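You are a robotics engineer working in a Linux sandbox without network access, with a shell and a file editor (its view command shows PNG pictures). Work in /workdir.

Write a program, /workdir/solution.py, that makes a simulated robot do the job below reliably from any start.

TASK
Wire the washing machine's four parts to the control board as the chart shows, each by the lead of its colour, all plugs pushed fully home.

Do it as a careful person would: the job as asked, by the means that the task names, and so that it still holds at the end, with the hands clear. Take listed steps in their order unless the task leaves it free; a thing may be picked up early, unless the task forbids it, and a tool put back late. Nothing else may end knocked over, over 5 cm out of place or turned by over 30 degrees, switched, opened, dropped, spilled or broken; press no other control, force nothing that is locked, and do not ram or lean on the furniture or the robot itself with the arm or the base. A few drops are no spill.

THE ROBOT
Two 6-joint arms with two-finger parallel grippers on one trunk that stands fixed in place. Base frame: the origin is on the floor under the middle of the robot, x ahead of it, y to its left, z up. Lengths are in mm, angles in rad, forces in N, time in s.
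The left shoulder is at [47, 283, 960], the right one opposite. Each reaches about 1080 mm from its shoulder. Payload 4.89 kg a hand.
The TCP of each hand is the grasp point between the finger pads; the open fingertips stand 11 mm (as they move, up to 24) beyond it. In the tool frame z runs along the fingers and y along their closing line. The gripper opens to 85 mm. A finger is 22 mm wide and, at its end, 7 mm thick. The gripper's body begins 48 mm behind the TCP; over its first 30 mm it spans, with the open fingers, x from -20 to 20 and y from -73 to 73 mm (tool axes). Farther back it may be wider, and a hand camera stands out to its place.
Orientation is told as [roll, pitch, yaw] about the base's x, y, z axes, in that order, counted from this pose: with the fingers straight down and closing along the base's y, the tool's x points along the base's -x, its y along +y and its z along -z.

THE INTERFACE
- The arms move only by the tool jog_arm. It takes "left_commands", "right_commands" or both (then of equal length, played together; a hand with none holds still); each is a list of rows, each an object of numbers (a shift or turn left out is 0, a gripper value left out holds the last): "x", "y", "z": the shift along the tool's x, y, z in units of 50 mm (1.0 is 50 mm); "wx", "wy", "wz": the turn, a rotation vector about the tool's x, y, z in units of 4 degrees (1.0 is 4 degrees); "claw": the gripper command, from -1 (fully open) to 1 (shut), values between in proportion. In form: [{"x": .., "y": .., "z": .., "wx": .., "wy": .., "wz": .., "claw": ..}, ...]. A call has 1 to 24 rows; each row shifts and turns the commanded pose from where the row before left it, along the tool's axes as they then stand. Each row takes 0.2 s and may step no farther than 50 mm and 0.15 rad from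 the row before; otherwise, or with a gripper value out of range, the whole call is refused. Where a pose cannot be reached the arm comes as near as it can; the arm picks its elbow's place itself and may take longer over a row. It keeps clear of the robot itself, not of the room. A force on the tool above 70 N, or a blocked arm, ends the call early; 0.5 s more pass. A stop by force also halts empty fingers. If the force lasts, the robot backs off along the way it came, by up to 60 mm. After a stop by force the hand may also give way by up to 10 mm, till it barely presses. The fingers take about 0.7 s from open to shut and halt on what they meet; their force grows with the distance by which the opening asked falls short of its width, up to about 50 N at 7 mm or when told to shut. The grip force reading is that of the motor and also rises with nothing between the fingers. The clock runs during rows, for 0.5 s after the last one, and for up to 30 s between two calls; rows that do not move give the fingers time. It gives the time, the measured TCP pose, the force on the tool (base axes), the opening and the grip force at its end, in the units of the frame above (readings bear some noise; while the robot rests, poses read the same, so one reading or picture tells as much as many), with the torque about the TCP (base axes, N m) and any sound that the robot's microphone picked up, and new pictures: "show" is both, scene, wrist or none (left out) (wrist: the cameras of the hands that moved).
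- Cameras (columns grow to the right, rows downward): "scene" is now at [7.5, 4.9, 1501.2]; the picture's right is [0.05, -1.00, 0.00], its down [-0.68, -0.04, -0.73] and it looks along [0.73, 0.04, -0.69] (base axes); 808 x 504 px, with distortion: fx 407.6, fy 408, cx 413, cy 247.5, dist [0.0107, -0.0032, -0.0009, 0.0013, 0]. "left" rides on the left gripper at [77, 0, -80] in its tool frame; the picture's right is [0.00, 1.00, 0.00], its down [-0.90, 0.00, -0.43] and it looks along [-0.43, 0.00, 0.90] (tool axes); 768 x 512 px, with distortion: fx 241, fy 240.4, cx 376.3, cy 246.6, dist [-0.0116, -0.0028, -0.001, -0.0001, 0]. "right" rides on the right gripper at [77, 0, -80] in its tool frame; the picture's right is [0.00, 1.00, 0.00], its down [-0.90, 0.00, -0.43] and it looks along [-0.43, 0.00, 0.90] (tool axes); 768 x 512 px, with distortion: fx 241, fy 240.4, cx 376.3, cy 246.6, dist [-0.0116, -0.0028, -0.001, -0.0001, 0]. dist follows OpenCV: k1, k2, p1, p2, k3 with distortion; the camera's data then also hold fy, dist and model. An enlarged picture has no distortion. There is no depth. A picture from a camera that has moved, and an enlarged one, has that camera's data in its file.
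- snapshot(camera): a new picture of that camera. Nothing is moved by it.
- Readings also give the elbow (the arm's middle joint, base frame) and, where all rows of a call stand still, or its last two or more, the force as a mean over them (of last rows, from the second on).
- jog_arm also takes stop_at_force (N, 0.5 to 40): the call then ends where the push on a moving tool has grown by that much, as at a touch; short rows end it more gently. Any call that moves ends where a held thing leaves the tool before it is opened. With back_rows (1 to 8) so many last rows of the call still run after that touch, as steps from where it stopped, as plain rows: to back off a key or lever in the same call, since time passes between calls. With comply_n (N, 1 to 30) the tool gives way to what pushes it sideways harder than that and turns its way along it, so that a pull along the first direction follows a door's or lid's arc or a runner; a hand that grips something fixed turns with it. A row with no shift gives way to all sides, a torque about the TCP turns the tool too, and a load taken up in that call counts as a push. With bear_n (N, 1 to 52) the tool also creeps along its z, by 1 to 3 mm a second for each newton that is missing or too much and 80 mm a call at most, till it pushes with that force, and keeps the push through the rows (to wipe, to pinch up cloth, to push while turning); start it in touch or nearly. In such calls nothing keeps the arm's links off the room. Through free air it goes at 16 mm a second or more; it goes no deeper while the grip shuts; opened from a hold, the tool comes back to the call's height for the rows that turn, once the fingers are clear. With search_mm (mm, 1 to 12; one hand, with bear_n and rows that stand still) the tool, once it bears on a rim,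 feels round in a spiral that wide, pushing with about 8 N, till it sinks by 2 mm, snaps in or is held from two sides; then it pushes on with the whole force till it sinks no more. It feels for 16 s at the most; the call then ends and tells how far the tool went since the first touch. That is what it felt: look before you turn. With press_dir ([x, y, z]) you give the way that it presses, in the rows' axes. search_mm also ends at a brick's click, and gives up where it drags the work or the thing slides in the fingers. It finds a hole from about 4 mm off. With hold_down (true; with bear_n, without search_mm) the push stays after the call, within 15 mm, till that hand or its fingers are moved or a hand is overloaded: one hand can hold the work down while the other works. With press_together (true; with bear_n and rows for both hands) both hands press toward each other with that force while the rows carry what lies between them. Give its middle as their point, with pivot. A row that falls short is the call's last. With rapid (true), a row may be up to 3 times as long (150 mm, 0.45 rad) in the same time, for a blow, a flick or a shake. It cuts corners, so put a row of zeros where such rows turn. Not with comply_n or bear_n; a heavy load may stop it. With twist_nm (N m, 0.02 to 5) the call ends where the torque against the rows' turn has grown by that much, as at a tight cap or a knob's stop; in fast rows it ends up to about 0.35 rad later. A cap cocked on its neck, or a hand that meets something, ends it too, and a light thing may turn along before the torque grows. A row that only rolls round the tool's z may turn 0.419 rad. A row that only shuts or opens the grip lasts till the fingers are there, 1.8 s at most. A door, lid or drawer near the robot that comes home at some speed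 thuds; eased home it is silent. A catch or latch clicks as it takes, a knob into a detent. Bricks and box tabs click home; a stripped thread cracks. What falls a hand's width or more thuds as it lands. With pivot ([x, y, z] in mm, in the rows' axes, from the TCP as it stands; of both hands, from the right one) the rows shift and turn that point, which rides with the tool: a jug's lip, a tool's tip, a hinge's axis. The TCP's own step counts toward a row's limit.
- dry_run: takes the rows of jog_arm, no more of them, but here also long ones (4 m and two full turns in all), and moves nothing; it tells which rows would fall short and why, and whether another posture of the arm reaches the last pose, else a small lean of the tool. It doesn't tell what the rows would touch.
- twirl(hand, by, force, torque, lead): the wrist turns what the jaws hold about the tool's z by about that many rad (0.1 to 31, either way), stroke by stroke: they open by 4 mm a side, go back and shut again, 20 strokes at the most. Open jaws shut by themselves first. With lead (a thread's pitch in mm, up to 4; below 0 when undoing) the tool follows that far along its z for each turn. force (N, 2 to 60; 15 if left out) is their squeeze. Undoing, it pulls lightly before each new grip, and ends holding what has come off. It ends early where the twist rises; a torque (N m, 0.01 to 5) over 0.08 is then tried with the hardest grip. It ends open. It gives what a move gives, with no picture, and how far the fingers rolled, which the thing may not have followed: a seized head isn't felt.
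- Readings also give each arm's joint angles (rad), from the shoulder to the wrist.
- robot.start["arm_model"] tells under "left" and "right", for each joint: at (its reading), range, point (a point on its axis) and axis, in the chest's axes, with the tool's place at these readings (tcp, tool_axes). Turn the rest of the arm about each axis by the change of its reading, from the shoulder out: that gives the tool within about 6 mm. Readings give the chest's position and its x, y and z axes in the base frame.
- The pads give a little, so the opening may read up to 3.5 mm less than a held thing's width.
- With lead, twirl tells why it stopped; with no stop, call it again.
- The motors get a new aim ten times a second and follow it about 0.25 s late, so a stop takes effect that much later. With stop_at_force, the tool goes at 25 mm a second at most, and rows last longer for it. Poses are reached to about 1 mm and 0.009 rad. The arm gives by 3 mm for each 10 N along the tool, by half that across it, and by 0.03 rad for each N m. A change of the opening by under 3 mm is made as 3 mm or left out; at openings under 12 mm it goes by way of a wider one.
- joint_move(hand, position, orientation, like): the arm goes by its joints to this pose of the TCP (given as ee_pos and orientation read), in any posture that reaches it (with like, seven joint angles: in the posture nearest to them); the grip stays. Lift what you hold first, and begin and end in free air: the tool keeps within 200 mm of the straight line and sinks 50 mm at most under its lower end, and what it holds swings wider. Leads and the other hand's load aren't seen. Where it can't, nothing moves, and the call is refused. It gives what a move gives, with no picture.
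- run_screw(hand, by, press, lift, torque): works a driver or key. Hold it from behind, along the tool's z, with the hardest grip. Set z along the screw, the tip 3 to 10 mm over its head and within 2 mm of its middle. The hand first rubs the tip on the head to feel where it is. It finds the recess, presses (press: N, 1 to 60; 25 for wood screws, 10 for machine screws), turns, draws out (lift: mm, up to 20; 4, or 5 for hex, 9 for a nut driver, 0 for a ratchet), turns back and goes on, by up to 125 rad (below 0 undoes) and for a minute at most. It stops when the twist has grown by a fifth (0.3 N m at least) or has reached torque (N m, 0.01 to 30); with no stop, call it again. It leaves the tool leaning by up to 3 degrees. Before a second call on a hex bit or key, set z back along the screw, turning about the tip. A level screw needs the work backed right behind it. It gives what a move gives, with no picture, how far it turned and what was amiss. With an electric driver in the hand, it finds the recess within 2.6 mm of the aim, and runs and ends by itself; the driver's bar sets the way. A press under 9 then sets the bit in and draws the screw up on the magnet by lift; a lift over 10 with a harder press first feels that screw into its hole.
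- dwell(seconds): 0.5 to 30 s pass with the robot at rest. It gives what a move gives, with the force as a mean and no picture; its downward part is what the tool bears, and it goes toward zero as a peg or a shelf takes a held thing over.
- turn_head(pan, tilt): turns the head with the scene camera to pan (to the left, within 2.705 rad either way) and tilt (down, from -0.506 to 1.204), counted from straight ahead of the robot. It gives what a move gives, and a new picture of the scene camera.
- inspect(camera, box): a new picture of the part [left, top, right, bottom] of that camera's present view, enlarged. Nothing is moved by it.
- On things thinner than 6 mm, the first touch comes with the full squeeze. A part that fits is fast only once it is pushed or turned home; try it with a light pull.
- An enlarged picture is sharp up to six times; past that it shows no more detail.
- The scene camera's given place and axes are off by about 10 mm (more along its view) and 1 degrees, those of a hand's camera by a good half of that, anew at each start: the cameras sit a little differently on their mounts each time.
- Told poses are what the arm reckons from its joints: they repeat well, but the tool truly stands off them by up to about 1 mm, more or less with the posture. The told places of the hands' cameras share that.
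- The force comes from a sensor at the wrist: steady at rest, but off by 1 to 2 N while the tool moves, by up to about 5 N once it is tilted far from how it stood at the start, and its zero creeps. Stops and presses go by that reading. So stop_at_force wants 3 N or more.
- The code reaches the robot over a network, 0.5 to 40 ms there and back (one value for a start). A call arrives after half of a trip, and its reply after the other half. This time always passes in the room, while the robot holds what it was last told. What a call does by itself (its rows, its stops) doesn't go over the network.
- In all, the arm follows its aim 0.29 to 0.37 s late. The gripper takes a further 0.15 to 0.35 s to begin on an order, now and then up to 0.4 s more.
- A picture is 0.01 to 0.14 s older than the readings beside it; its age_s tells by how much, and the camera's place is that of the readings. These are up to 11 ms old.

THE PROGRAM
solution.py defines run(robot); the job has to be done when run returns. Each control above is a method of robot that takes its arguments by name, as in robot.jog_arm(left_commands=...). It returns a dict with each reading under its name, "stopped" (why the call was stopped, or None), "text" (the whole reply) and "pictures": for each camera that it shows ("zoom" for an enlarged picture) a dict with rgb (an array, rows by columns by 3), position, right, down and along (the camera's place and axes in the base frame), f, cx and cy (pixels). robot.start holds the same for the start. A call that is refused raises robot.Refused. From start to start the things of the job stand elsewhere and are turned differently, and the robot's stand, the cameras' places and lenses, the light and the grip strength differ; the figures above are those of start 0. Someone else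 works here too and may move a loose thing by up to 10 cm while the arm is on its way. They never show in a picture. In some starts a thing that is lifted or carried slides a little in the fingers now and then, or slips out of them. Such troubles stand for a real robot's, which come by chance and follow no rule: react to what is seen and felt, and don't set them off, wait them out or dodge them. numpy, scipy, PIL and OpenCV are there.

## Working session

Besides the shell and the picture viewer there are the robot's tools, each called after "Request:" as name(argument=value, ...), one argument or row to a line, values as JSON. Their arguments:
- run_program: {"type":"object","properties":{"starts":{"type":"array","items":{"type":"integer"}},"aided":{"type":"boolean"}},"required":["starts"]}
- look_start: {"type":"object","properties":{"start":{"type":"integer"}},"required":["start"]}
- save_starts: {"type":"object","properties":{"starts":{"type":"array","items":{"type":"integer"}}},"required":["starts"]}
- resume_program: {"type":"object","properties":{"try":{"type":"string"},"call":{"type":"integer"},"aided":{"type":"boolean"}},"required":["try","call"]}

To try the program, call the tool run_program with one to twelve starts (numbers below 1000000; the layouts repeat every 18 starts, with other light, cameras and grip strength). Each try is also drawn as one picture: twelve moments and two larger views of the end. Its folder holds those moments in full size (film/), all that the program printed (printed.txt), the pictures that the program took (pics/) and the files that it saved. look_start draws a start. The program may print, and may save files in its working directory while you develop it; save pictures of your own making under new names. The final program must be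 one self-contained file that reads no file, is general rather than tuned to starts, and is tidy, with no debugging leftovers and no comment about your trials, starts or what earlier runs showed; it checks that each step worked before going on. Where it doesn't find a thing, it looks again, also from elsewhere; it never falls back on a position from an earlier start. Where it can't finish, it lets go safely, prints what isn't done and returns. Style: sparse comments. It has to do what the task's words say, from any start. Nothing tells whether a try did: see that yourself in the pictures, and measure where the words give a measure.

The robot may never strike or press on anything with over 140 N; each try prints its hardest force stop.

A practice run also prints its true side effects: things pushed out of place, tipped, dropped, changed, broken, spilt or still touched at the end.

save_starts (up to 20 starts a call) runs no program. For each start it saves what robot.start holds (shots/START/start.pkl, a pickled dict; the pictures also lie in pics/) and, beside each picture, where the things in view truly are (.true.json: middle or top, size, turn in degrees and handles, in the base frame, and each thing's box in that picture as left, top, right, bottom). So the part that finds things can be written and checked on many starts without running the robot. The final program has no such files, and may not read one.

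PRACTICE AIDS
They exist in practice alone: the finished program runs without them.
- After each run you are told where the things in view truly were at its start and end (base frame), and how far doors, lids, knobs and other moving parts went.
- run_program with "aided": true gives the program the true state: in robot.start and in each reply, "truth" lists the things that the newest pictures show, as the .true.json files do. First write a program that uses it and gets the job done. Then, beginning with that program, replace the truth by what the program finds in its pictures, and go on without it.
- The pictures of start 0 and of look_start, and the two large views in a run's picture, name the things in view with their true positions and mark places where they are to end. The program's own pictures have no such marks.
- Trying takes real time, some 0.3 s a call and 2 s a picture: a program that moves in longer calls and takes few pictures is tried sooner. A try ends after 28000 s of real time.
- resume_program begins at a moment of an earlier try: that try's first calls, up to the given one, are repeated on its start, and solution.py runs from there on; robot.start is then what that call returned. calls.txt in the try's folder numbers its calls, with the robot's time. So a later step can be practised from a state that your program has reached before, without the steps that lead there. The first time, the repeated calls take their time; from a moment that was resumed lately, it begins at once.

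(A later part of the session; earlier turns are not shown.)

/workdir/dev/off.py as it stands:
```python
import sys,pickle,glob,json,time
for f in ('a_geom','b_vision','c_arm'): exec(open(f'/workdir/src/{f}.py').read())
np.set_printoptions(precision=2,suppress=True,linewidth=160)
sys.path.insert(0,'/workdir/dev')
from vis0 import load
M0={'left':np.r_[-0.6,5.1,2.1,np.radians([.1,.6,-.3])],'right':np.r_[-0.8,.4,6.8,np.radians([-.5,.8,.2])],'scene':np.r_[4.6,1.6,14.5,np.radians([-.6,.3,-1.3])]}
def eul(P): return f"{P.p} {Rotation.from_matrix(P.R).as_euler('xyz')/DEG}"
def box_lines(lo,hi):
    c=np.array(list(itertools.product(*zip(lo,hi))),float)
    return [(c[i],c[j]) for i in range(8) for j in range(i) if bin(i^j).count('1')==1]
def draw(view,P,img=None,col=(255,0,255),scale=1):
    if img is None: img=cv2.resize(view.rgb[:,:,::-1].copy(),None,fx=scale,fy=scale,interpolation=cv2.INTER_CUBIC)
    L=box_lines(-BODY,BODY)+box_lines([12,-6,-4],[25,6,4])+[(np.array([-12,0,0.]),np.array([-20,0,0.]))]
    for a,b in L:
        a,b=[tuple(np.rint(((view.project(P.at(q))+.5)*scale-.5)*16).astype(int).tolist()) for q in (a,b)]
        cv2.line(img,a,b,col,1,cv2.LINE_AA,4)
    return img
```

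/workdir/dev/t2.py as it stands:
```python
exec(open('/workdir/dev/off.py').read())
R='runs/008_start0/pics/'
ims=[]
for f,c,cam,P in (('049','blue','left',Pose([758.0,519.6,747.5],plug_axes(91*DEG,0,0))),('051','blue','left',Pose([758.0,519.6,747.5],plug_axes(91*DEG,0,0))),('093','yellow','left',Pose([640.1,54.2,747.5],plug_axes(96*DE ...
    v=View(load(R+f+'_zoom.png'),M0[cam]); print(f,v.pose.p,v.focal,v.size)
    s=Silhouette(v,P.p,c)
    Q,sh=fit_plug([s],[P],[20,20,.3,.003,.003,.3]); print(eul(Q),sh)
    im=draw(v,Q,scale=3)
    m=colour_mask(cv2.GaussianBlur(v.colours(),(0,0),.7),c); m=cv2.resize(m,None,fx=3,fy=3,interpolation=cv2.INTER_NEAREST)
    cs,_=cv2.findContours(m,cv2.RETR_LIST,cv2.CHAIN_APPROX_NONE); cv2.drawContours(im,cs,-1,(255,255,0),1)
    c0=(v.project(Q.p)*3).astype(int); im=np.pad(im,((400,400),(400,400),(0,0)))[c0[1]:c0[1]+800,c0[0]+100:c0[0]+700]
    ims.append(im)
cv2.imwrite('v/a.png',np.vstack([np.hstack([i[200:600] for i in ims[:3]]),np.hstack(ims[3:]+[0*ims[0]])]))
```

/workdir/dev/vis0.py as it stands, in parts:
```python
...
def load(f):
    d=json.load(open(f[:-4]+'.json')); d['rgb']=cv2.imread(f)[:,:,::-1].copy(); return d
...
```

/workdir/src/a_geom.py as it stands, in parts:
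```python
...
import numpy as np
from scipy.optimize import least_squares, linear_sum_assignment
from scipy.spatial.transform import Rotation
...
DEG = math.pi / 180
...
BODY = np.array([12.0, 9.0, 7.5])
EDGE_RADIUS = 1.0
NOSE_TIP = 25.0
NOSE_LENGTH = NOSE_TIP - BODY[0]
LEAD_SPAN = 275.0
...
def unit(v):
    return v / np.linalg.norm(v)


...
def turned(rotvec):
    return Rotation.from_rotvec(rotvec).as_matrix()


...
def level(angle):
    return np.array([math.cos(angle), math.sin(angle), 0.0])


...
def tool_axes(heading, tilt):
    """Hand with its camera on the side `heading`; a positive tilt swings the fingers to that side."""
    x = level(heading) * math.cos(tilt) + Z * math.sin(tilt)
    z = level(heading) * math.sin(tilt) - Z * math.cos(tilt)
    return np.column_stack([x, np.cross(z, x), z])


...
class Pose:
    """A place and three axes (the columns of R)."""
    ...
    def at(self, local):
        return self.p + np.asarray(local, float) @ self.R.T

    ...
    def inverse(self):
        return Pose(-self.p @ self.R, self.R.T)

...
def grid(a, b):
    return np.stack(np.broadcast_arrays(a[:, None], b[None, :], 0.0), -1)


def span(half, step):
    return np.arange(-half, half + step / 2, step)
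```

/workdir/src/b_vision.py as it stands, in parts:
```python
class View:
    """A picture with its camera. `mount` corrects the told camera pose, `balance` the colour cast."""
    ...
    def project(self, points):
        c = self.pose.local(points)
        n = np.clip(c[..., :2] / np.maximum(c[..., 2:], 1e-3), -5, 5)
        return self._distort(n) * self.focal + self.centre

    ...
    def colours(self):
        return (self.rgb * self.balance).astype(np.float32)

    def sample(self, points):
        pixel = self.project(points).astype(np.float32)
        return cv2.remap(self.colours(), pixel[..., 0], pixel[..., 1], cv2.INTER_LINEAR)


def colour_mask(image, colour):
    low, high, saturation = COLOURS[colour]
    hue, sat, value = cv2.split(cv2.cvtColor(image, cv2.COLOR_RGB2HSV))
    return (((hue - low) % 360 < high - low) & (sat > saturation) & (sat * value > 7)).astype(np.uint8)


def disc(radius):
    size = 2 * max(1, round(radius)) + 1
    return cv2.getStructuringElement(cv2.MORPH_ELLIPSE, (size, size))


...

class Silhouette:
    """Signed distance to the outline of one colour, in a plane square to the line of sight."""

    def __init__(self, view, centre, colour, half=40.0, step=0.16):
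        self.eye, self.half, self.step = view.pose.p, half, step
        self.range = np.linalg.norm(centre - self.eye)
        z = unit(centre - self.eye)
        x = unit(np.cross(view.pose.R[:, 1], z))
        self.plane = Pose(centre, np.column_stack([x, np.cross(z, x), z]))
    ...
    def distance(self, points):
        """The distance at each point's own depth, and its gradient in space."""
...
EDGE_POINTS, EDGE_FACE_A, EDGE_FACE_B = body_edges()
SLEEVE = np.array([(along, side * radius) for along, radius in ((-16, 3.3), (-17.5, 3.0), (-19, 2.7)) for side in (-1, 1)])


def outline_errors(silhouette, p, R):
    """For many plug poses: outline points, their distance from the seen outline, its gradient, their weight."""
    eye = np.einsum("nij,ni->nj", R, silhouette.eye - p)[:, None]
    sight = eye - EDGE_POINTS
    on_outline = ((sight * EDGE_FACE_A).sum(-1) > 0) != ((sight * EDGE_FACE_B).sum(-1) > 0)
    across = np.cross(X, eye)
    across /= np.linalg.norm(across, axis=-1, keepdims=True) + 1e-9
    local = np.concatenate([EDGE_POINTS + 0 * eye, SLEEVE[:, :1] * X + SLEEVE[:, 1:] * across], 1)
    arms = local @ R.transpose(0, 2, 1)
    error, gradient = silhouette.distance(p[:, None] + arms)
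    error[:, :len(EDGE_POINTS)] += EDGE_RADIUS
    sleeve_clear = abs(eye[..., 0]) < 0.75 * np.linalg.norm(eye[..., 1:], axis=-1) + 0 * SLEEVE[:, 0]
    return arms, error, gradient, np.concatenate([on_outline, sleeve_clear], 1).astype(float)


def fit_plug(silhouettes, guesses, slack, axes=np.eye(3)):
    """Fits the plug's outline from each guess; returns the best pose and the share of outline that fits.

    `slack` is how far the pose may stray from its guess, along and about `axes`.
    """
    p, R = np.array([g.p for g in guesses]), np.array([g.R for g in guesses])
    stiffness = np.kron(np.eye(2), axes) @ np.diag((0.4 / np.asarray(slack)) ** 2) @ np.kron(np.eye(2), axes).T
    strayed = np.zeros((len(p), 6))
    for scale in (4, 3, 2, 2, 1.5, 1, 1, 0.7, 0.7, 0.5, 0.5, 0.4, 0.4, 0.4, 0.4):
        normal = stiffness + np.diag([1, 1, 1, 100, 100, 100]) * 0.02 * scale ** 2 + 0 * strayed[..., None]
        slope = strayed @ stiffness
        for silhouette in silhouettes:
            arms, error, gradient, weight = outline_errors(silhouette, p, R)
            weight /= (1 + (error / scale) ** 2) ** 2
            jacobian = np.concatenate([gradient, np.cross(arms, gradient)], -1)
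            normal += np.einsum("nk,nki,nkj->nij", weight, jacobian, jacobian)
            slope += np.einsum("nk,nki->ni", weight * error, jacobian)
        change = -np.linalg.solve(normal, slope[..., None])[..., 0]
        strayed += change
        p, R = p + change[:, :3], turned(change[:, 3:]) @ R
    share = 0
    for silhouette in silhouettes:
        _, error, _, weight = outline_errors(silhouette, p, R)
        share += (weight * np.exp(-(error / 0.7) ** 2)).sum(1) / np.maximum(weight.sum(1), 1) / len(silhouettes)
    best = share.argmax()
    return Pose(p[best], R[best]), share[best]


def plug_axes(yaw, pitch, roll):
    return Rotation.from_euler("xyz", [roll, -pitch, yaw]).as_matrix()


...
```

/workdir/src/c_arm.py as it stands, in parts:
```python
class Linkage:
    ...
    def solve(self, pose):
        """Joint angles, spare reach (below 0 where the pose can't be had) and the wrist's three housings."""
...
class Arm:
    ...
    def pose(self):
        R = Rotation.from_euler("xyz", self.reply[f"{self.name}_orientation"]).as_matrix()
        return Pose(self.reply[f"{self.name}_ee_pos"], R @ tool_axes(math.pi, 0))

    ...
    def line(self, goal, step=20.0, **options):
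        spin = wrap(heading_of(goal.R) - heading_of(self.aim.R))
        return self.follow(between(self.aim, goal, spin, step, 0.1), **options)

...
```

View /workdir/v/a.png

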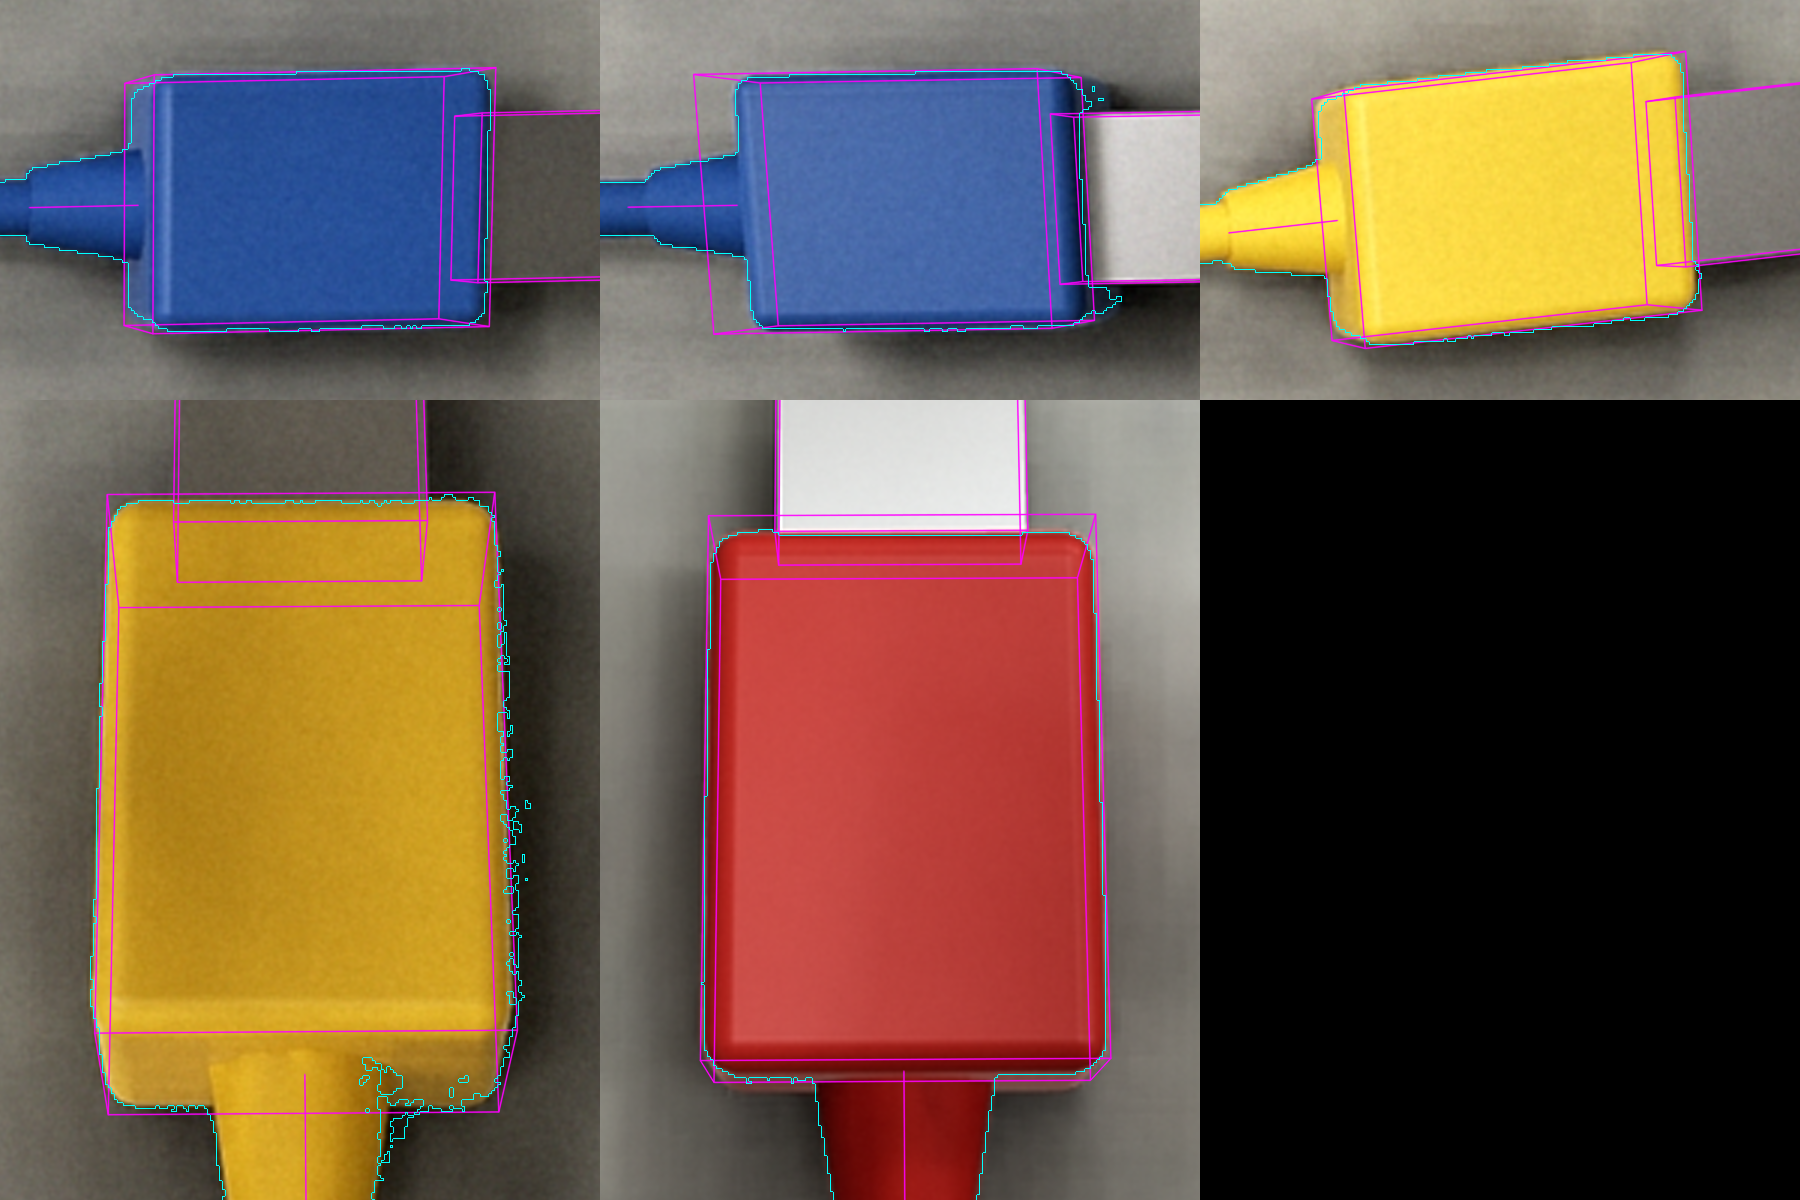

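```bash
cd /workdir && python3 - <<'EOF'
import re
s=open('src/b_vision.py').read()
old=s[s.index('def outline_errors'):s.index('def fit_plug')]
new='''def outline_errors(silhouette, p, R):
    """For many plug poses: outline points, their distance from the seen outline, its gradient, their weight.

    A face seen at a grazing angle loses its colour, so the outline may lie anywhere between its edges.
    """
    eye = np.einsum("nij,ni->nj", R, silhouette.eye - p)[:, None]
    sight = eye - EDGE_POINTS
    sight /= np.linalg.norm(sight, axis=-1, keepdims=True)
    facing = np.sort([(sight * EDGE_FACE_A).sum(-1), (sight * EDGE_FACE_B).sum(-1)], axis=0)
    innermost = (facing[1] > GRAZING) & (facing[0] <= GRAZING)
    outermost = (facing[1] > 0) & (facing[0] <= 0)
    across = np.cross(X, eye)
    across /= np.linalg.norm(across, axis=-1, keepdims=True) + 1e-9
    local = np.concatenate([EDGE_POINTS + 0 * eye, SLEEVE[:, :1] * X + SLEEVE[:, 1:] * across], 1)
    arms = local @ R.transpose(0, 2, 1)
    error, gradient = silhouette.distance(p[:, None] + arms)
    body = error[:, :len(EDGE_POINTS)]
    body += EDGE_RADIUS
    free = np.where(body > 0, ~innermost, ~outermost)
    body[free] = 0
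    gradient[:, :len(EDGE_POINTS)][free] = 0
    sleeve_clear = abs(eye[..., 0]) < 0.75 * np.linalg.norm(eye[..., 1:], axis=-1) + 0 * SLEEVE[:, 0]
    return arms, error, gradient, np.concatenate([0.5 * innermost + 0.5 * outermost, sleeve_clear], 1)


'''
s=s.replace(old,new)
s=s.replace("SLEEVE = np.array(","GRAZING = 0.22\nSLEEVE = np.array(")
open('src/b_vision.py','w').write(s)
s=open('src/a_geom.py').read()
s=s.replace("EDGE_RADIUS = 1.0","EDGE_RADIUS = 1.5")
open('src/a_geom.py','w').write(s)
EOF
python3 dev/t2.py
cat > dev/t3.py <<'EOF'
exec(open('/workdir/dev/off.py').read())
R='runs/008_start0/pics/'
st=pickle.load(open('shots/0/start.pkl','rb'))
def bracket(cam):
    Rm=Rotation.from_euler("xyz", st[f"{cam}_orientation"]).as_matrix()
    return Pose(st[f"{cam}_ee_pos"], Rm @ tool_axes(math.pi, 0)).inverse()@View(st['pictures'][cam]).told
def gp(px,pz,th,roll=0):
    n=np.array([math.sin(th*DEG),0,math.cos(th*DEG)]); R_=np.column_stack([n,Y,np.cross(n,Y)])
    return Pose([px,0,pz],R_@plug_axes(0,0,roll*DEG))
def g(P): return f"{P.p} {math.atan2(P.R[0,0],P.R[2,0])/DEG:.1f}"
ims=[]
for f,c,cam,G in (('106','yellow','left',gp(-5.4,22.4,30)),('111','yellow','left',gp(-5.4,22.4,30)),('138','yellow','left',gp(-6.5,25.2,36)),('167','yellow','right',gp(-9.1,25.2,30,90)),('252','red','right',gp(-5.7,24.7,30.3)),('256','red','right',gp(-5.7,24.7,30.3)),('287','green','left',gp(-5.4,22.6,30.3)),('289','green','left',gp(-5.4,22.6,30.3))):
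    v=View(load(R+f+'_zoom.png'),M0[cam]); tool=v.told@bracket(cam).inverse(); held=tool@G
    s=Silhouette(v,held.p,c,36,.12)
    Q,sh=fit_plug([s],[held],[3,2,3,.02,.02,.02],tool.R); print(f,g(G),'=>',g(tool.inverse()@Q),round(sh,2),end=' | ')
    Q2,sh=fit_plug([s],[held],[10,2,10,.02,.3,.02],tool.R); print(g(tool.inverse()@Q2),round(sh,2))
    im=draw(v,Q,scale=1.5)
    m=colour_mask(cv2.GaussianBlur(v.colours(),(0,0),.7),c); m=cv2.resize(m,None,fx=1.5,fy=1.5,interpolation=cv2.INTER_NEAREST)
    cs,_=cv2.findContours(m,cv2.RETR_LIST,cv2.CHAIN_APPROX_NONE); cv2.drawContours(im,cs,-1,(255,255,0),1)
    c0=(v.project(Q.p)*1.5).astype(int); im=np.pad(im,((400,400),(400,400),(0,0)))[c0[1]+80:c0[1]+700,c0[0]+200:c0[0]+600]
    ims.append(im)
cv2.imwrite('v/a.png',np.vstack([np.hstack(ims[:4]),np.hstack(ims[4:])]))
EOF
python3 dev/t3.py
```

```text
049 [758.3  477.5  970.98] [1002.4 1002.4] [768 512]
[757.71 521.19 747.51] [ 0.    0.   91.56] 0.9880313962613219
051 [758.   577.3  970.98] [1001.6 1001.6] [768 512]
[758.2  520.75 747.48] [-0.    0.   91.36] 0.9886323158314099
093 [640.7    6.71 971.95] [1011.2 1011.2] [768 512]
[638.64  54.28 747.57] [-0.    0.   96.72] 0.9292380575013104
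101 [643.73   4.23 911.08] [1172.8 1172.8] [768 512]
[639.12  53.64 747.63] [ 0.    0.   97.15] 0.8777096739455736
246 [ 769.46 -389.21  916.3 ] [1163.1 1163.1] [768 512]
[ 769.92 -411.3   747.52] [ -0.    0.  -84.1] 0.982338523074065
106 [-5.4  0.  22.4] 30.0 => [-4.53  0.44 22.11] 30.2 0.43 | [-7.98  1.04 28.14] 24.7 0.46
111 [-5.4  0.  22.4] 30.0 => [-5.9  -0.51 24.4 ] 29.7 0.54 | [-5.31 -0.49 24.49] 11.2 0.66
138 [-6.5  0.  25.2] 36.0 => [-4.86  0.36 22.62] 36.0 0.67 | [-0.13  0.34 15.03] 17.0 0.69
167 [-9.1  0.  25.2] 30.0 => [-8.32  0.12 25.12] 30.5 0.67 | [-6.65  0.24 22.84] 33.5 0.75
252 [-5.7  0.  24.7] 30.3 => [-3.89  0.29 22.91] 30.4 0.57 | [-0.96  0.19 18.41] 21.5 0.64
256 [-5.7  0.  24.7] 30.3 => [-6.05  0.1  26.41] 30.4 0.46 | [-3.18  0.46 23.17] 47.8 0.65
287 [-5.4  0.  22.6] 30.3 => [-3.83  0.4  22.01] 30.5 0.63 | [-3.42  0.4  21.41] 35.0 0.64
289 [-5.4  0.  22.6] 30.3 => [-3.84  0.55 22.12] 30.2 0.58 | [-0.1   0.39 18.09] 3.7 0.85
```

View /workdir/v/a.png

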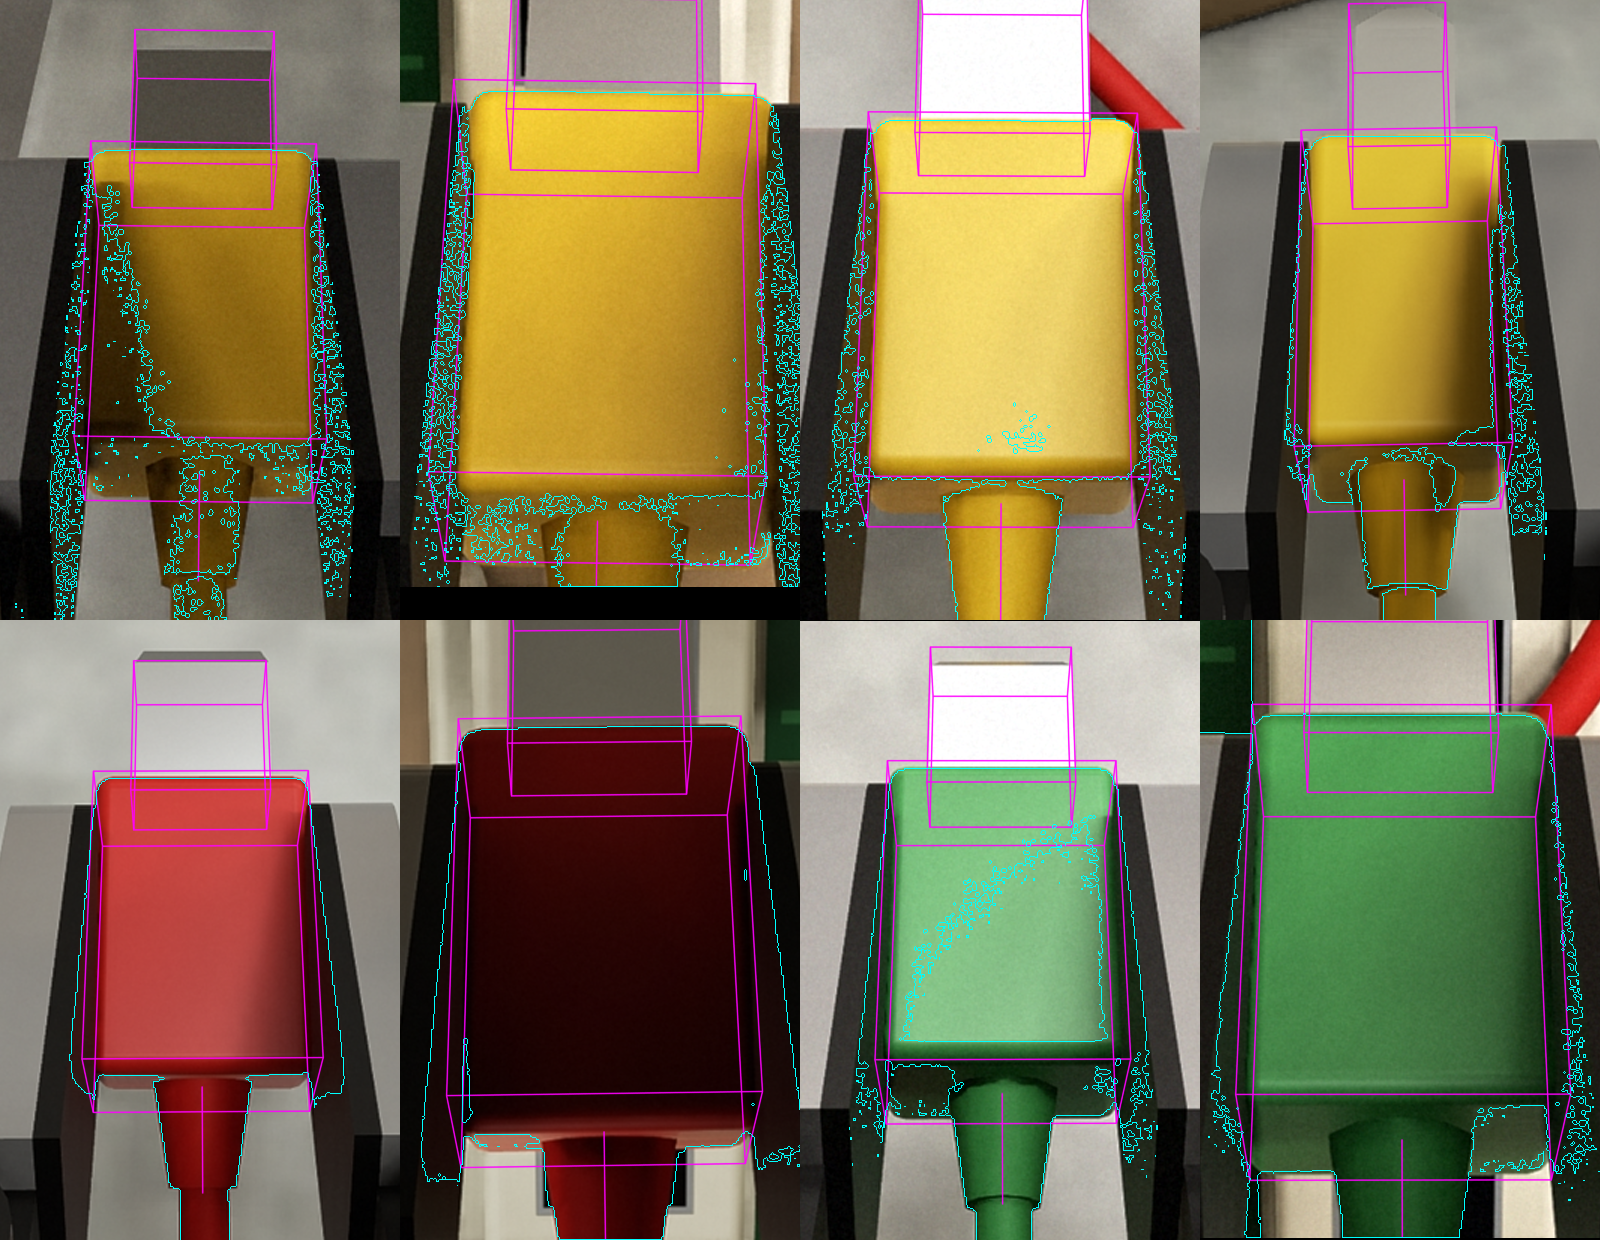

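```bash
cd /workdir && cat > dev/t4.py <<'EOF'
exec(open('/workdir/dev/off.py').read())
R='runs/008_start0/pics/'
ims=[]
for f,c,cam,P in (('049','blue','left',Pose([758.0,521,747.5],plug_axes(91*DEG,0,0))),('051','blue','left',Pose([758.0,521,747.5],plug_axes(91*DEG,0,0))),('246','red','right',Pose([770,-411.3,747.5],plug_axes(-84*DEG,0,0))),('154','yellow','left',Pose([731.6,16.8,749],plug_axes(-17.6*DEG,0,90*DEG))),('156','yellow','left',Pose([731.6,16.8,749],plug_axes(-17.6*DEG,0,90*DEG))),('162','yellow','right',Pose([731.6,16.8,749],plug_axes(-17.6*DEG,0,90*DEG)))):
    v=View(load(R+f+'_zoom.png'),M0[cam])
    s=Silhouette(v,P.p,c)
    Q,sh=fit_plug([s],[P],[20,20,.3,.003,.003,.3]); print(eul(Q),sh, Q.local(v.pose.p))
    up=np.column_stack([Q.R[:,0],np.cross(Z,Q.R[:,0]),Z])
    for h in (4 if abs(Q.R[2,2])>.5 else 6,0):
        F=Pose(Q.p+Z*h,up); st=1/14
        im=v.sample(F.at(grid(span(12,st),span(30,st))[...,[1,0,2]]))[:,:,::-1].clip(0,255).astype(np.uint8).copy()
        for u in range(-30,31):
            x=round((u+30)/st); cv2.line(im,(x,0),(x,12 if u%5==0 else 5),(0,0,255),1); cv2.line(im,(x,166),(x,170),(255,0,255),2 if u%5==0 else 1)
        for u in range(-12,13):
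            y=round((u+12)/st)
            for x in (round(48/st),round(14/st)): cv2.line(im,(x,y),(x+(8 if u%5==0 else 3),y),(255,0,255),1)
        ims.append(im)
cv2.imwrite('v/a.png',np.vstack([np.hstack(ims[i:i+2]) for i in (0,4,6,10)]))
EOF
python3 dev/t4.py
```

```text
[757.7  521.21 747.51] [-0.    0.   91.53] 0.9897882675548697 [-43.72   0.57 223.47]
[758.22 520.73 747.48] [-0.    0.   91.47] 0.9843893168981726 [ 56.55  -1.24 223.5 ]
[ 769.93 -411.31  747.52] [  0.     0.   -84.02] 0.9848807880912415 [-22.04   1.84 168.78]
[731.67  16.63 749.03] [ 90.     0.01 -18.22] 0.9357424424905858 [-11.37 221.54  34.28]
[731.76  16.21 749.01] [ 90.     0.01 -18.15] 0.959898793049996 [-13.73 221.46 -53.8 ]
[731.76  16.63 749.07] [ 90.     0.   -19.51] 0.8757337146931204 [-45.03 166.39  -0.79]
```

View /workdir/v/a.png

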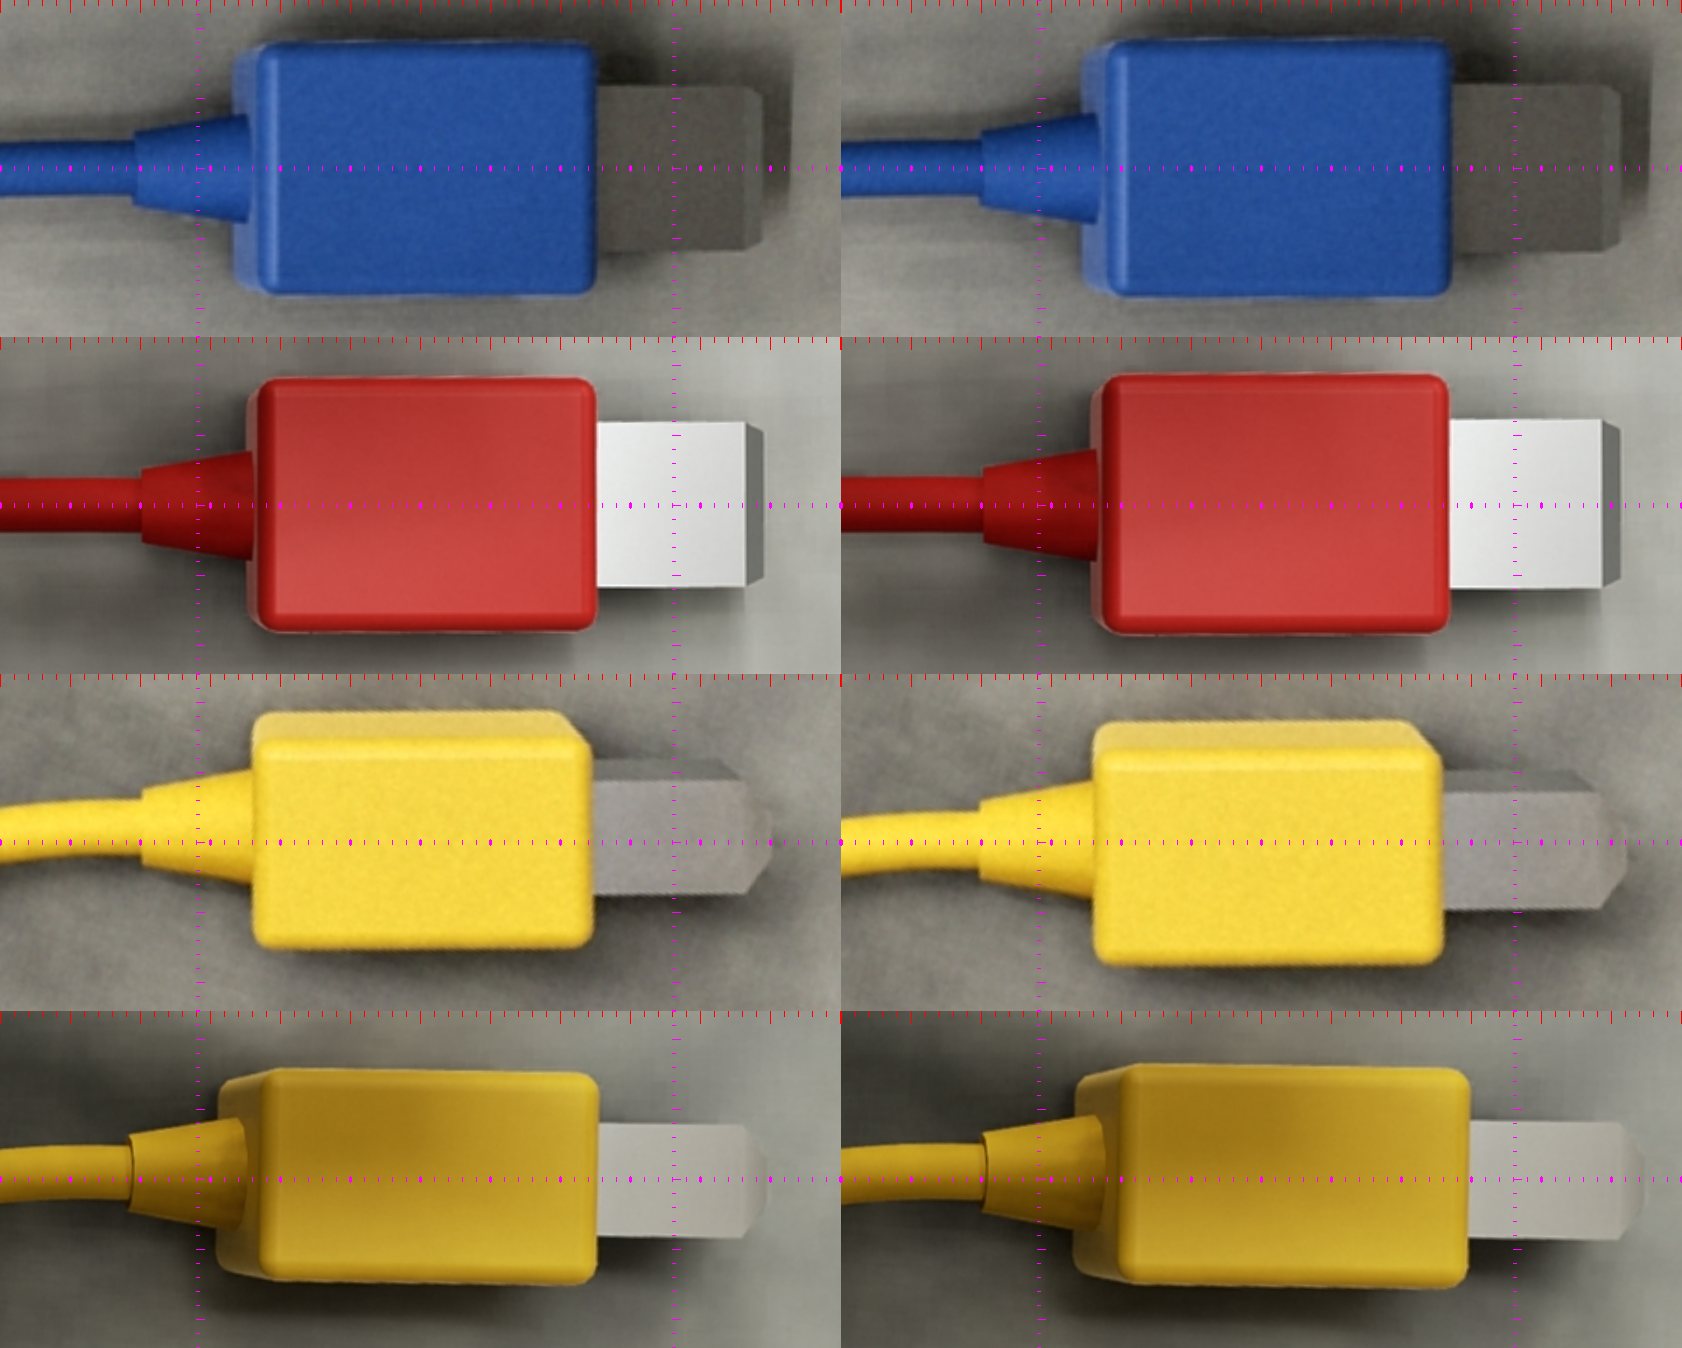

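```bash
cd /workdir && cp -r src /tmp/src_v1 && python3 - <<'EOF'
s=open('src/b_vision.py').read()
i=s.index('class Silhouette')
head=s[:i]
tail='''class Patch:
    """The part of a picture around a point, laid on a plane square to the line of sight."""

    def __init__(self, view, centre, half, step):
        self.eye, self.half, self.step = view.pose.p, half, step
        self.range = np.linalg.norm(centre - self.eye)
        z = unit(centre - self.eye)
        x = unit(np.cross(view.pose.R[:, 1], z))
        self.plane = Pose(centre, np.column_stack([x, np.cross(z, x), z]))
        self.image = view.sample(self.plane.at(grid(span(half, step), span(half, step))))

    def pixels(self, points):
        c = (points - self.eye) @ self.plane.R
        return (c[..., :2] * self.range / c[..., 2:] + self.half) / self.step

    def nearest(self, pixels):
        return np.moveaxis(np.clip(np.rint(pixels), 0, len(self.image) - 1).astype(int), -1, 0)


class Silhouette(Patch):
    """The outline of one colour: rough, but it draws a fit in from far off."""

    scales, tolerance, sees_nose = (4, 3, 2, 2, 1.5, 1.5, 1, 1, 1, 0.7), 1.2, False

    def __init__(self, view, centre, colour, half=45.0, step=0.3):
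        super().__init__(view, centre, half, step)
        mask = cv2.morphologyEx(colour_mask(cv2.GaussianBlur(self.image, (0, 0), 0.8), colour), cv2.MORPH_CLOSE, disc(0.6 / step))
        mask = cv2.morphologyEx(mask, cv2.MORPH_OPEN, disc(0.6 / step))
        outside, inside = (np.minimum(cv2.distanceTransform(m, cv2.DIST_L2, 5), 500) for m in (1 - mask, mask))
        self.distance = cv2.GaussianBlur(np.where(mask, 0.5 - inside, outside - 0.5) * step, (0, 0), 1.0)
        self.slope = np.dstack(np.gradient(self.distance, step)) @ self.plane.R[:, :2].T

    def thick_spots(self):
        """Rays through the middles of patches that are too thick to be cable, the nearest first."""
        count, _, _, middles = cv2.connectedComponentsWithStats((self.distance < -4.8).astype(np.uint8))
        spots = sorted((m[::-1] * self.step - self.half for m in middles[1:count]), key=np.linalg.norm)
        return [unit(self.plane.at([u, v, 0]) - self.eye) for u, v in spots]

    def misses(self, points, normals):
        i, j = self.nearest(self.pixels(points))
        return self.distance[i, j], self.slope[i, j], abs(self.distance[i, j]), 1.0


class Edges(Patch):
    """Straight edges of any colour, sorted by their direction: exact, but only from near by."""

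    scales, tolerance, sees_nose = (1.5, 1.5, 1, 1, 0.7, 0.7, 0.5, 0.5, 0.35, 0.35, 0.25, 0.25), 0.35, True
    DIRECTIONS = 12

    def __init__(self, view, centre, half=36.0):
        super().__init__(view, centre, half, max(0.14, np.linalg.norm(centre - view.pose.p) / view.focal[0]))
        shades = np.log(self.image + 15)
        places = np.indices(shades.shape[:2]).transpose(1, 2, 0).astype(np.float32)
        taps = grid(span(10, 1), span(10, 1))
        self.closest = []
        for k in range(self.DIRECTIONS):
            normal = level(k * math.pi / self.DIRECTIONS)
            across, along = taps @ normal, taps @ np.cross(Z, normal)
            kernel = across * np.exp(-(across / 1.6) ** 2 - (along / 6) ** 2)
            contrast = np.linalg.norm(cv2.filter2D(shades, -1, 2 * kernel / abs(kernel).sum()), axis=-1)
            before, after = (cv2.remap(contrast, (places + way * normal[:2])[..., ::-1].astype(np.float32), None,
                                       cv2.INTER_LINEAR, borderMode=cv2.BORDER_REPLICATE) for way in (-1, 1))
            faint = 4 * np.median(contrast) + 0.01
            crest = (contrast > np.maximum(before, after)) & (contrast > faint)
            crest[0, 0] = True
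            shift = (after - before) / np.maximum(4 * contrast - 2 * before - 2 * after, 1e-6)
            edges = np.dstack([places + shift[..., None] * normal[:2], contrast / (contrast + faint)])
            self.closest.append(edges[tuple(distance_transform_edt(~crest, return_distances=False, return_indices=True))])
        self.closest = np.array(self.closest, np.float32)

    def misses(self, points, normals):
        pixels, flat = self.pixels(points), normals @ self.plane.R[:, :2]
        direction = np.rint(np.arctan2(flat[..., 1], flat[..., 0]) * self.DIRECTIONS / math.pi).astype(int)
        edge = self.closest[(direction % self.DIRECTIONS, *self.nearest(pixels))]
        offset = (pixels - edge[..., :2]) * self.step
        return (offset * flat).sum(-1), normals, np.linalg.norm(offset, axis=-1), edge[..., 2]


def plug_edges():
    """Points along the plug's edges, the normals of the two faces at each, its radius and its part."""
    core, rows = BODY - EDGE_RADIUS, []
    for (i, j, k), a, b in itertools.product(((0, 1, 2), (1, 0, 2), (2, 0, 1)), (-1, 1), (-1, 1)):
        first, second = np.eye(3)[j] * a, np.eye(3)[k] * b
        rows += [(core * (np.eye(3)[i] * t + first + second), first, second, EDGE_RADIUS, "body")
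                 for t in np.linspace(-0.85, 0.85, 6)]
    for s in (-1, 1):
        bevel = unit(np.array([NOSE[2] - NOSE_END[2], 0, s * (NOSE_END[0] - NOSE[0])]))
        rows += [([x, y, s * NOSE[2]], Y * np.sign(y), Z * s, 0, "nose") for x in (14.5, 18, 21.5) for y in (-NOSE[1], NOSE[1])]
        rows += [([NOSE[0], y, s * NOSE[2]], Z * s, bevel, 0, "nose") for y in (-4, 0, 4)]
        rows += [([NOSE_END[0], y, s * NOSE_END[2]], bevel, X, 0, "nose") for y in (-3, 3)]
        rows += [([NOSE_END[0], s * NOSE_END[1], z], Y * s, X, 0, "nose") for z in (-1, 1)]
        rows += [([x, 0, 0], Y, Z, s * radius, "sleeve") for x, radius in ((-15, 3.5), (-17, 3.18), (-19, 2.85))]
    return [np.array(column) for column in zip(*rows)]


EDGE_POINTS, FACE_A, FACE_B, EDGE_RADII, EDGE_PARTS = plug_edges()
PLUG_BOXES = ((0.6 - BODY, BODY - 0.6), ([0, 0.2 - NOSE[1], 0.2 - NOSE[2]], NOSE - 0.2), ([-30, -1.9, -1.9], [0, 1.9, 1.9]))


def visible_edges(patch, p, R):
    """For many plug poses, in the plug's axes: the edges' points, their normals across the sight, which ones show."""
    sight = np.einsum("nij,ni->nj", R, patch.eye - p)[:, None] - EDGE_POINTS + 1e-6
    a, b = (sight * FACE_A).sum(-1), (sight * FACE_B).sum(-1)
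    normals = (FACE_B * a[..., None] - FACE_A * b[..., None]) * np.sign(a)[..., None]
    normals /= np.linalg.norm(normals, axis=-1, keepdims=True)
    points = EDGE_POINTS + normals * EDGE_RADII[:, None]
    shown = np.where(EDGE_PARTS == "body", a * b < 0, (np.maximum(a, b) > 0) & patch.sees_nose) | (EDGE_PARTS == "sleeve")
    for low, high in PLUG_BOXES:
        near, far = (low - points) / sight, (high - points) / sight
        shown &= np.maximum(np.minimum(near, far).max(-1), 0) > np.maximum(near, far).min(-1)
    return points, normals, shown


def fit_plug(patches, guesses, slack, axes=np.eye(3)):
    """Fits the plug's edges from each guess; returns the poses with the share of edge that fits, the best first.

    `slack` is how far a pose may stray from its guess, along and about `axes`.
    """
    p, R = np.array([g.p for g in guesses]), np.array([g.R for g in guesses])
    stiffness = np.kron(np.eye(2), axes) @ np.diag((0.3 / np.asarray(slack)) ** 2) @ np.kron(np.eye(2), axes).T
    strayed = np.zeros((len(p), 6))
    for count, scale in enumerate(patches[0].scales + (None,)):
        if count % 2 == 0:
            models = [visible_edges(patch, p, R) for patch in patches]
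        normal = stiffness + np.diag([1, 1, 1, 100, 100, 100]) * 0.02 * (scale or 0) ** 2 + 0 * strayed[..., None]
        slope, share = strayed @ stiffness, 0
        for patch, (points, normals, shown) in zip(patches, models):
            arms = points @ R.transpose(0, 2, 1)
            error, gradient, distance, strength = patch.misses(p[:, None] + arms, normals @ R.transpose(0, 2, 1))
            weight = shown * strength / (1 + (distance / (scale or 2 * patch.tolerance)) ** 2) ** 2
            jacobian = np.concatenate([gradient, np.cross(arms, gradient)], -1)
            weighted = (jacobian * weight[..., None]).transpose(0, 2, 1)
            normal += weighted @ jacobian
            slope += (weighted @ error[..., None])[..., 0]
            share += (weight * np.exp(-(error / patch.tolerance) ** 2)).sum(1) / np.maximum(shown.sum(1), 20) / len(patches)
        if scale:
            change = -np.linalg.solve(normal, slope[..., None])[..., 0]
            strayed += change
            p, R = p + change[:, :3], turned(change[:, 3:]) @ R
    return [(Pose(p[k], R[k]), share[k]) for k in np.argsort(-share)]


def plug_axes(yaw, pitch, roll):
    return Rotation.from_euler("xyz", [roll, -pitch, yaw]).as_matrix()


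def closest_point(eyes, rays):
    across = [np.eye(3) - np.outer(r, r) for r in rays]
    point = np.linalg.solve(sum(across) + 1e-9 * np.eye(3), sum(a @ e for a, e in zip(across, eyes)))
    return point, max(np.linalg.norm(a @ (point - e)) for a, e in zip(across, eyes))
'''
open('src/b_vision.py','w').write(head+tail)
s=open('src/a_geom.py').read()
s=s.replace("NOSE_TIP = 25.0\n","NOSE = np.array([23.2, 5.9, 4.05])\nNOSE_END = np.array([25.0, 5.3, 2.0])\nNOSE_TIP = NOSE_END[0]\n")
s=s.replace("from scipy.optimize","from scipy.ndimage import distance_transform_edt\nfrom scipy.optimize")
open('src/a_geom.py','w').write(s)
EOF
cat >> dev/off.py <<'EOF'
def draw2(view,patch,P,scale=1.5,img=None,col=(255,0,255)):
    if img is None: img=cv2.resize(view.rgb[:,:,::-1].copy(),None,fx=scale,fy=scale,interpolation=cv2.INTER_CUBIC)
    pts,nr,sh=visible_edges(patch,P.p[None],P.R[None])
    W=P.at(pts[0]); e,_,d,s=patch.misses(W[None],(nr@P.R.T))
    for k in np.nonzero(sh[0])[0]:
        a=tuple(np.rint(((view.project(W[k])+.5)*scale-.5)*16).astype(int).tolist())
        cv2.circle(img,a,32,(255,255,0) if d[0,k]<.35 else col,-1,cv2.LINE_AA,4)
    return img
def bracket(cam,start=0):
    st=pickle.load(open(f'/workdir/shots/{start%18}/start.pkl','rb'))
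    Rm=Rotation.from_euler("xyz", st[f"{cam}_orientation"]).as_matrix()
    return Pose(st[f"{cam}_ee_pos"], Rm @ tool_axes(math.pi, 0)).inverse()@View(st['pictures'][cam]).told
def gp(px,pz,th,roll=0):
    n=np.array([math.sin(th*DEG),0,math.cos(th*DEG)]); R_=np.column_stack([n,Y,np.cross(n,Y)])
    return Pose([px,0,pz],R_@plug_axes(0,0,roll*DEG))
def g(P): return f"{P.p} {math.atan2(P.R[0,0],P.R[2,0])/DEG:.1f}"
def crop(im,c0,w,h):
    c0=c0.astype(int); return np.pad(im,((h,h),(w,w),(0,0)))[c0[1]+h//2:c0[1]+h//2+h,c0[0]+w//2:c0[0]+w//2+w]
EOF
cat > dev/t3.py <<'EOF'
exec(open('/workdir/dev/off.py').read())
R='runs/008_start0/pics/'
ims=[]
for f,c,cam,G in (('106','yellow','left',gp(-5.4,22.4,30)),('111','yellow','left',gp(-5.4,22.4,30)),('138','yellow','left',gp(-6.5,25.2,36)),('167','yellow','right',gp(-9.1,25.2,30,90)),('252','red','right',gp(-5.7,24.7,30.3)),('256','red','right',gp(-5.7,24.7,30.3)),('287','green','left',gp(-5.4,22.6,30.3)),('289','green','left',gp(-5.4,22.6,30.3))):
    v=View(load(R+f+'_zoom.png'),M0[cam]); tool=v.told@bracket(cam).inverse(); held=tool@G
    t=time.time(); s=Edges(v,held.p); t1=time.time()-t
    gs=[Pose(held.at([a,0,0])+tool.R@[-.62*d,0,.78*d],turned(tool.R[:,1]*w*DEG)@held.R) for a in range(-10,11,2) for d in (-6,0,6) for w in range(-24,25,8)]
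    t=time.time(); res=fit_plug([s],gs,[10,2,10,.02,.3,.02],tool.R); Q,sh=res[0]
    print(f,g(G),'=>',g(tool.inverse()@Q),round(sh,2),f'{t1:.1f} {time.time()-t:.1f}s')
    seen=[Q]
    for P,sh in res:
        if all(np.linalg.norm(P.at(25*X)-S.at(25*X))>1.5 for S in seen) and len(seen)<4: seen.append(P); print('      ',g(tool.inverse()@P),round(sh,2))
    ims.append(crop(draw2(v,s,Q),v.project(Q.p)*1.5,400,620))
cv2.imwrite('v/a.png',np.vstack([np.hstack(ims[:4]),np.hstack(ims[4:])]))
EOF
python3 dev/t3.py
```

```text
106 [-5.4  0.  22.4] 30.0 => [-9.88  0.44 26.05] 45.9 0.64 1.0 0.1s
       [-8.39  0.39 28.55] 31.9 0.63
       [-8.52  0.28 31.84] 58.7 0.62
       [-3.98 -0.24 23.62] 3.2 0.58
111 [-5.4  0.  22.4] 30.0 => [-9.73  0.36 31.95] 48.7 0.65 0.9 0.1s
       [ 1.08  0.39 14.22] 0.5 0.62
       [-8.89  0.34 32.65] 58.9 0.61
       [-13.6    0.29  30.18] 6.0 0.59
138 [-6.5  0.  25.2] 36.0 => [-9.35  0.47 31.58] 59.0 0.76 0.9 0.1s
       [-11.38   0.4   35.62] 54.3 0.76
       [-8.72  0.47 30.54] 51.1 0.73
       [-8.    0.57 32.85] 64.8 0.66
167 [-9.1  0.  25.2] 30.0 => [-13.16   0.43  34.33] 46.2 0.76 0.9 0.1s
       [-11.92   0.4   32.06] 43.8 0.72
       [-13.7    0.38  33.63] 35.4 0.68
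       [-16.49   0.15  40.42] 51.3 0.66
252 [-5.7  0.  24.7] 30.3 => [-9.15 -0.01 32.34] 46.3 0.74 0.9 0.1s
       [-8.01  0.25 32.53] 58.3 0.71
       [-5.68  0.45 26.43] 42.1 0.7
       [-8.39  0.38 28.69] 40.9 0.68
256 [-5.7  0.  24.7] 30.3 => [-7.09  0.35 30.44] 55.3 0.74 0.8 0.1s
       [-5.22  0.08 26.82] 51.1 0.67
       [-7.45  0.36 30.21] 50.4 0.66
       [-6.78  0.13 28.24] 43.3 0.66
287 [-5.4  0.  22.6] 30.3 => [-7.86  0.62 28.97] 32.6 0.69 0.8 0.1s
       [-8.3   0.41 31.99] 55.2 0.67
       [-7.65  0.36 31.78] 59.7 0.65
       [-6.5   0.19 26.66] 31.6 0.63
289 [-5.4  0.  22.6] 30.3 => [-8.59  0.41 31.98] 52.4 0.62 0.9 0.2s
       [-9.77  0.26 32.26] 34.2 0.61
       [-3.55 -0.01 21.66] 29.1 0.6
       [-5.18  0.29 24.63] 37.6 0.59
```

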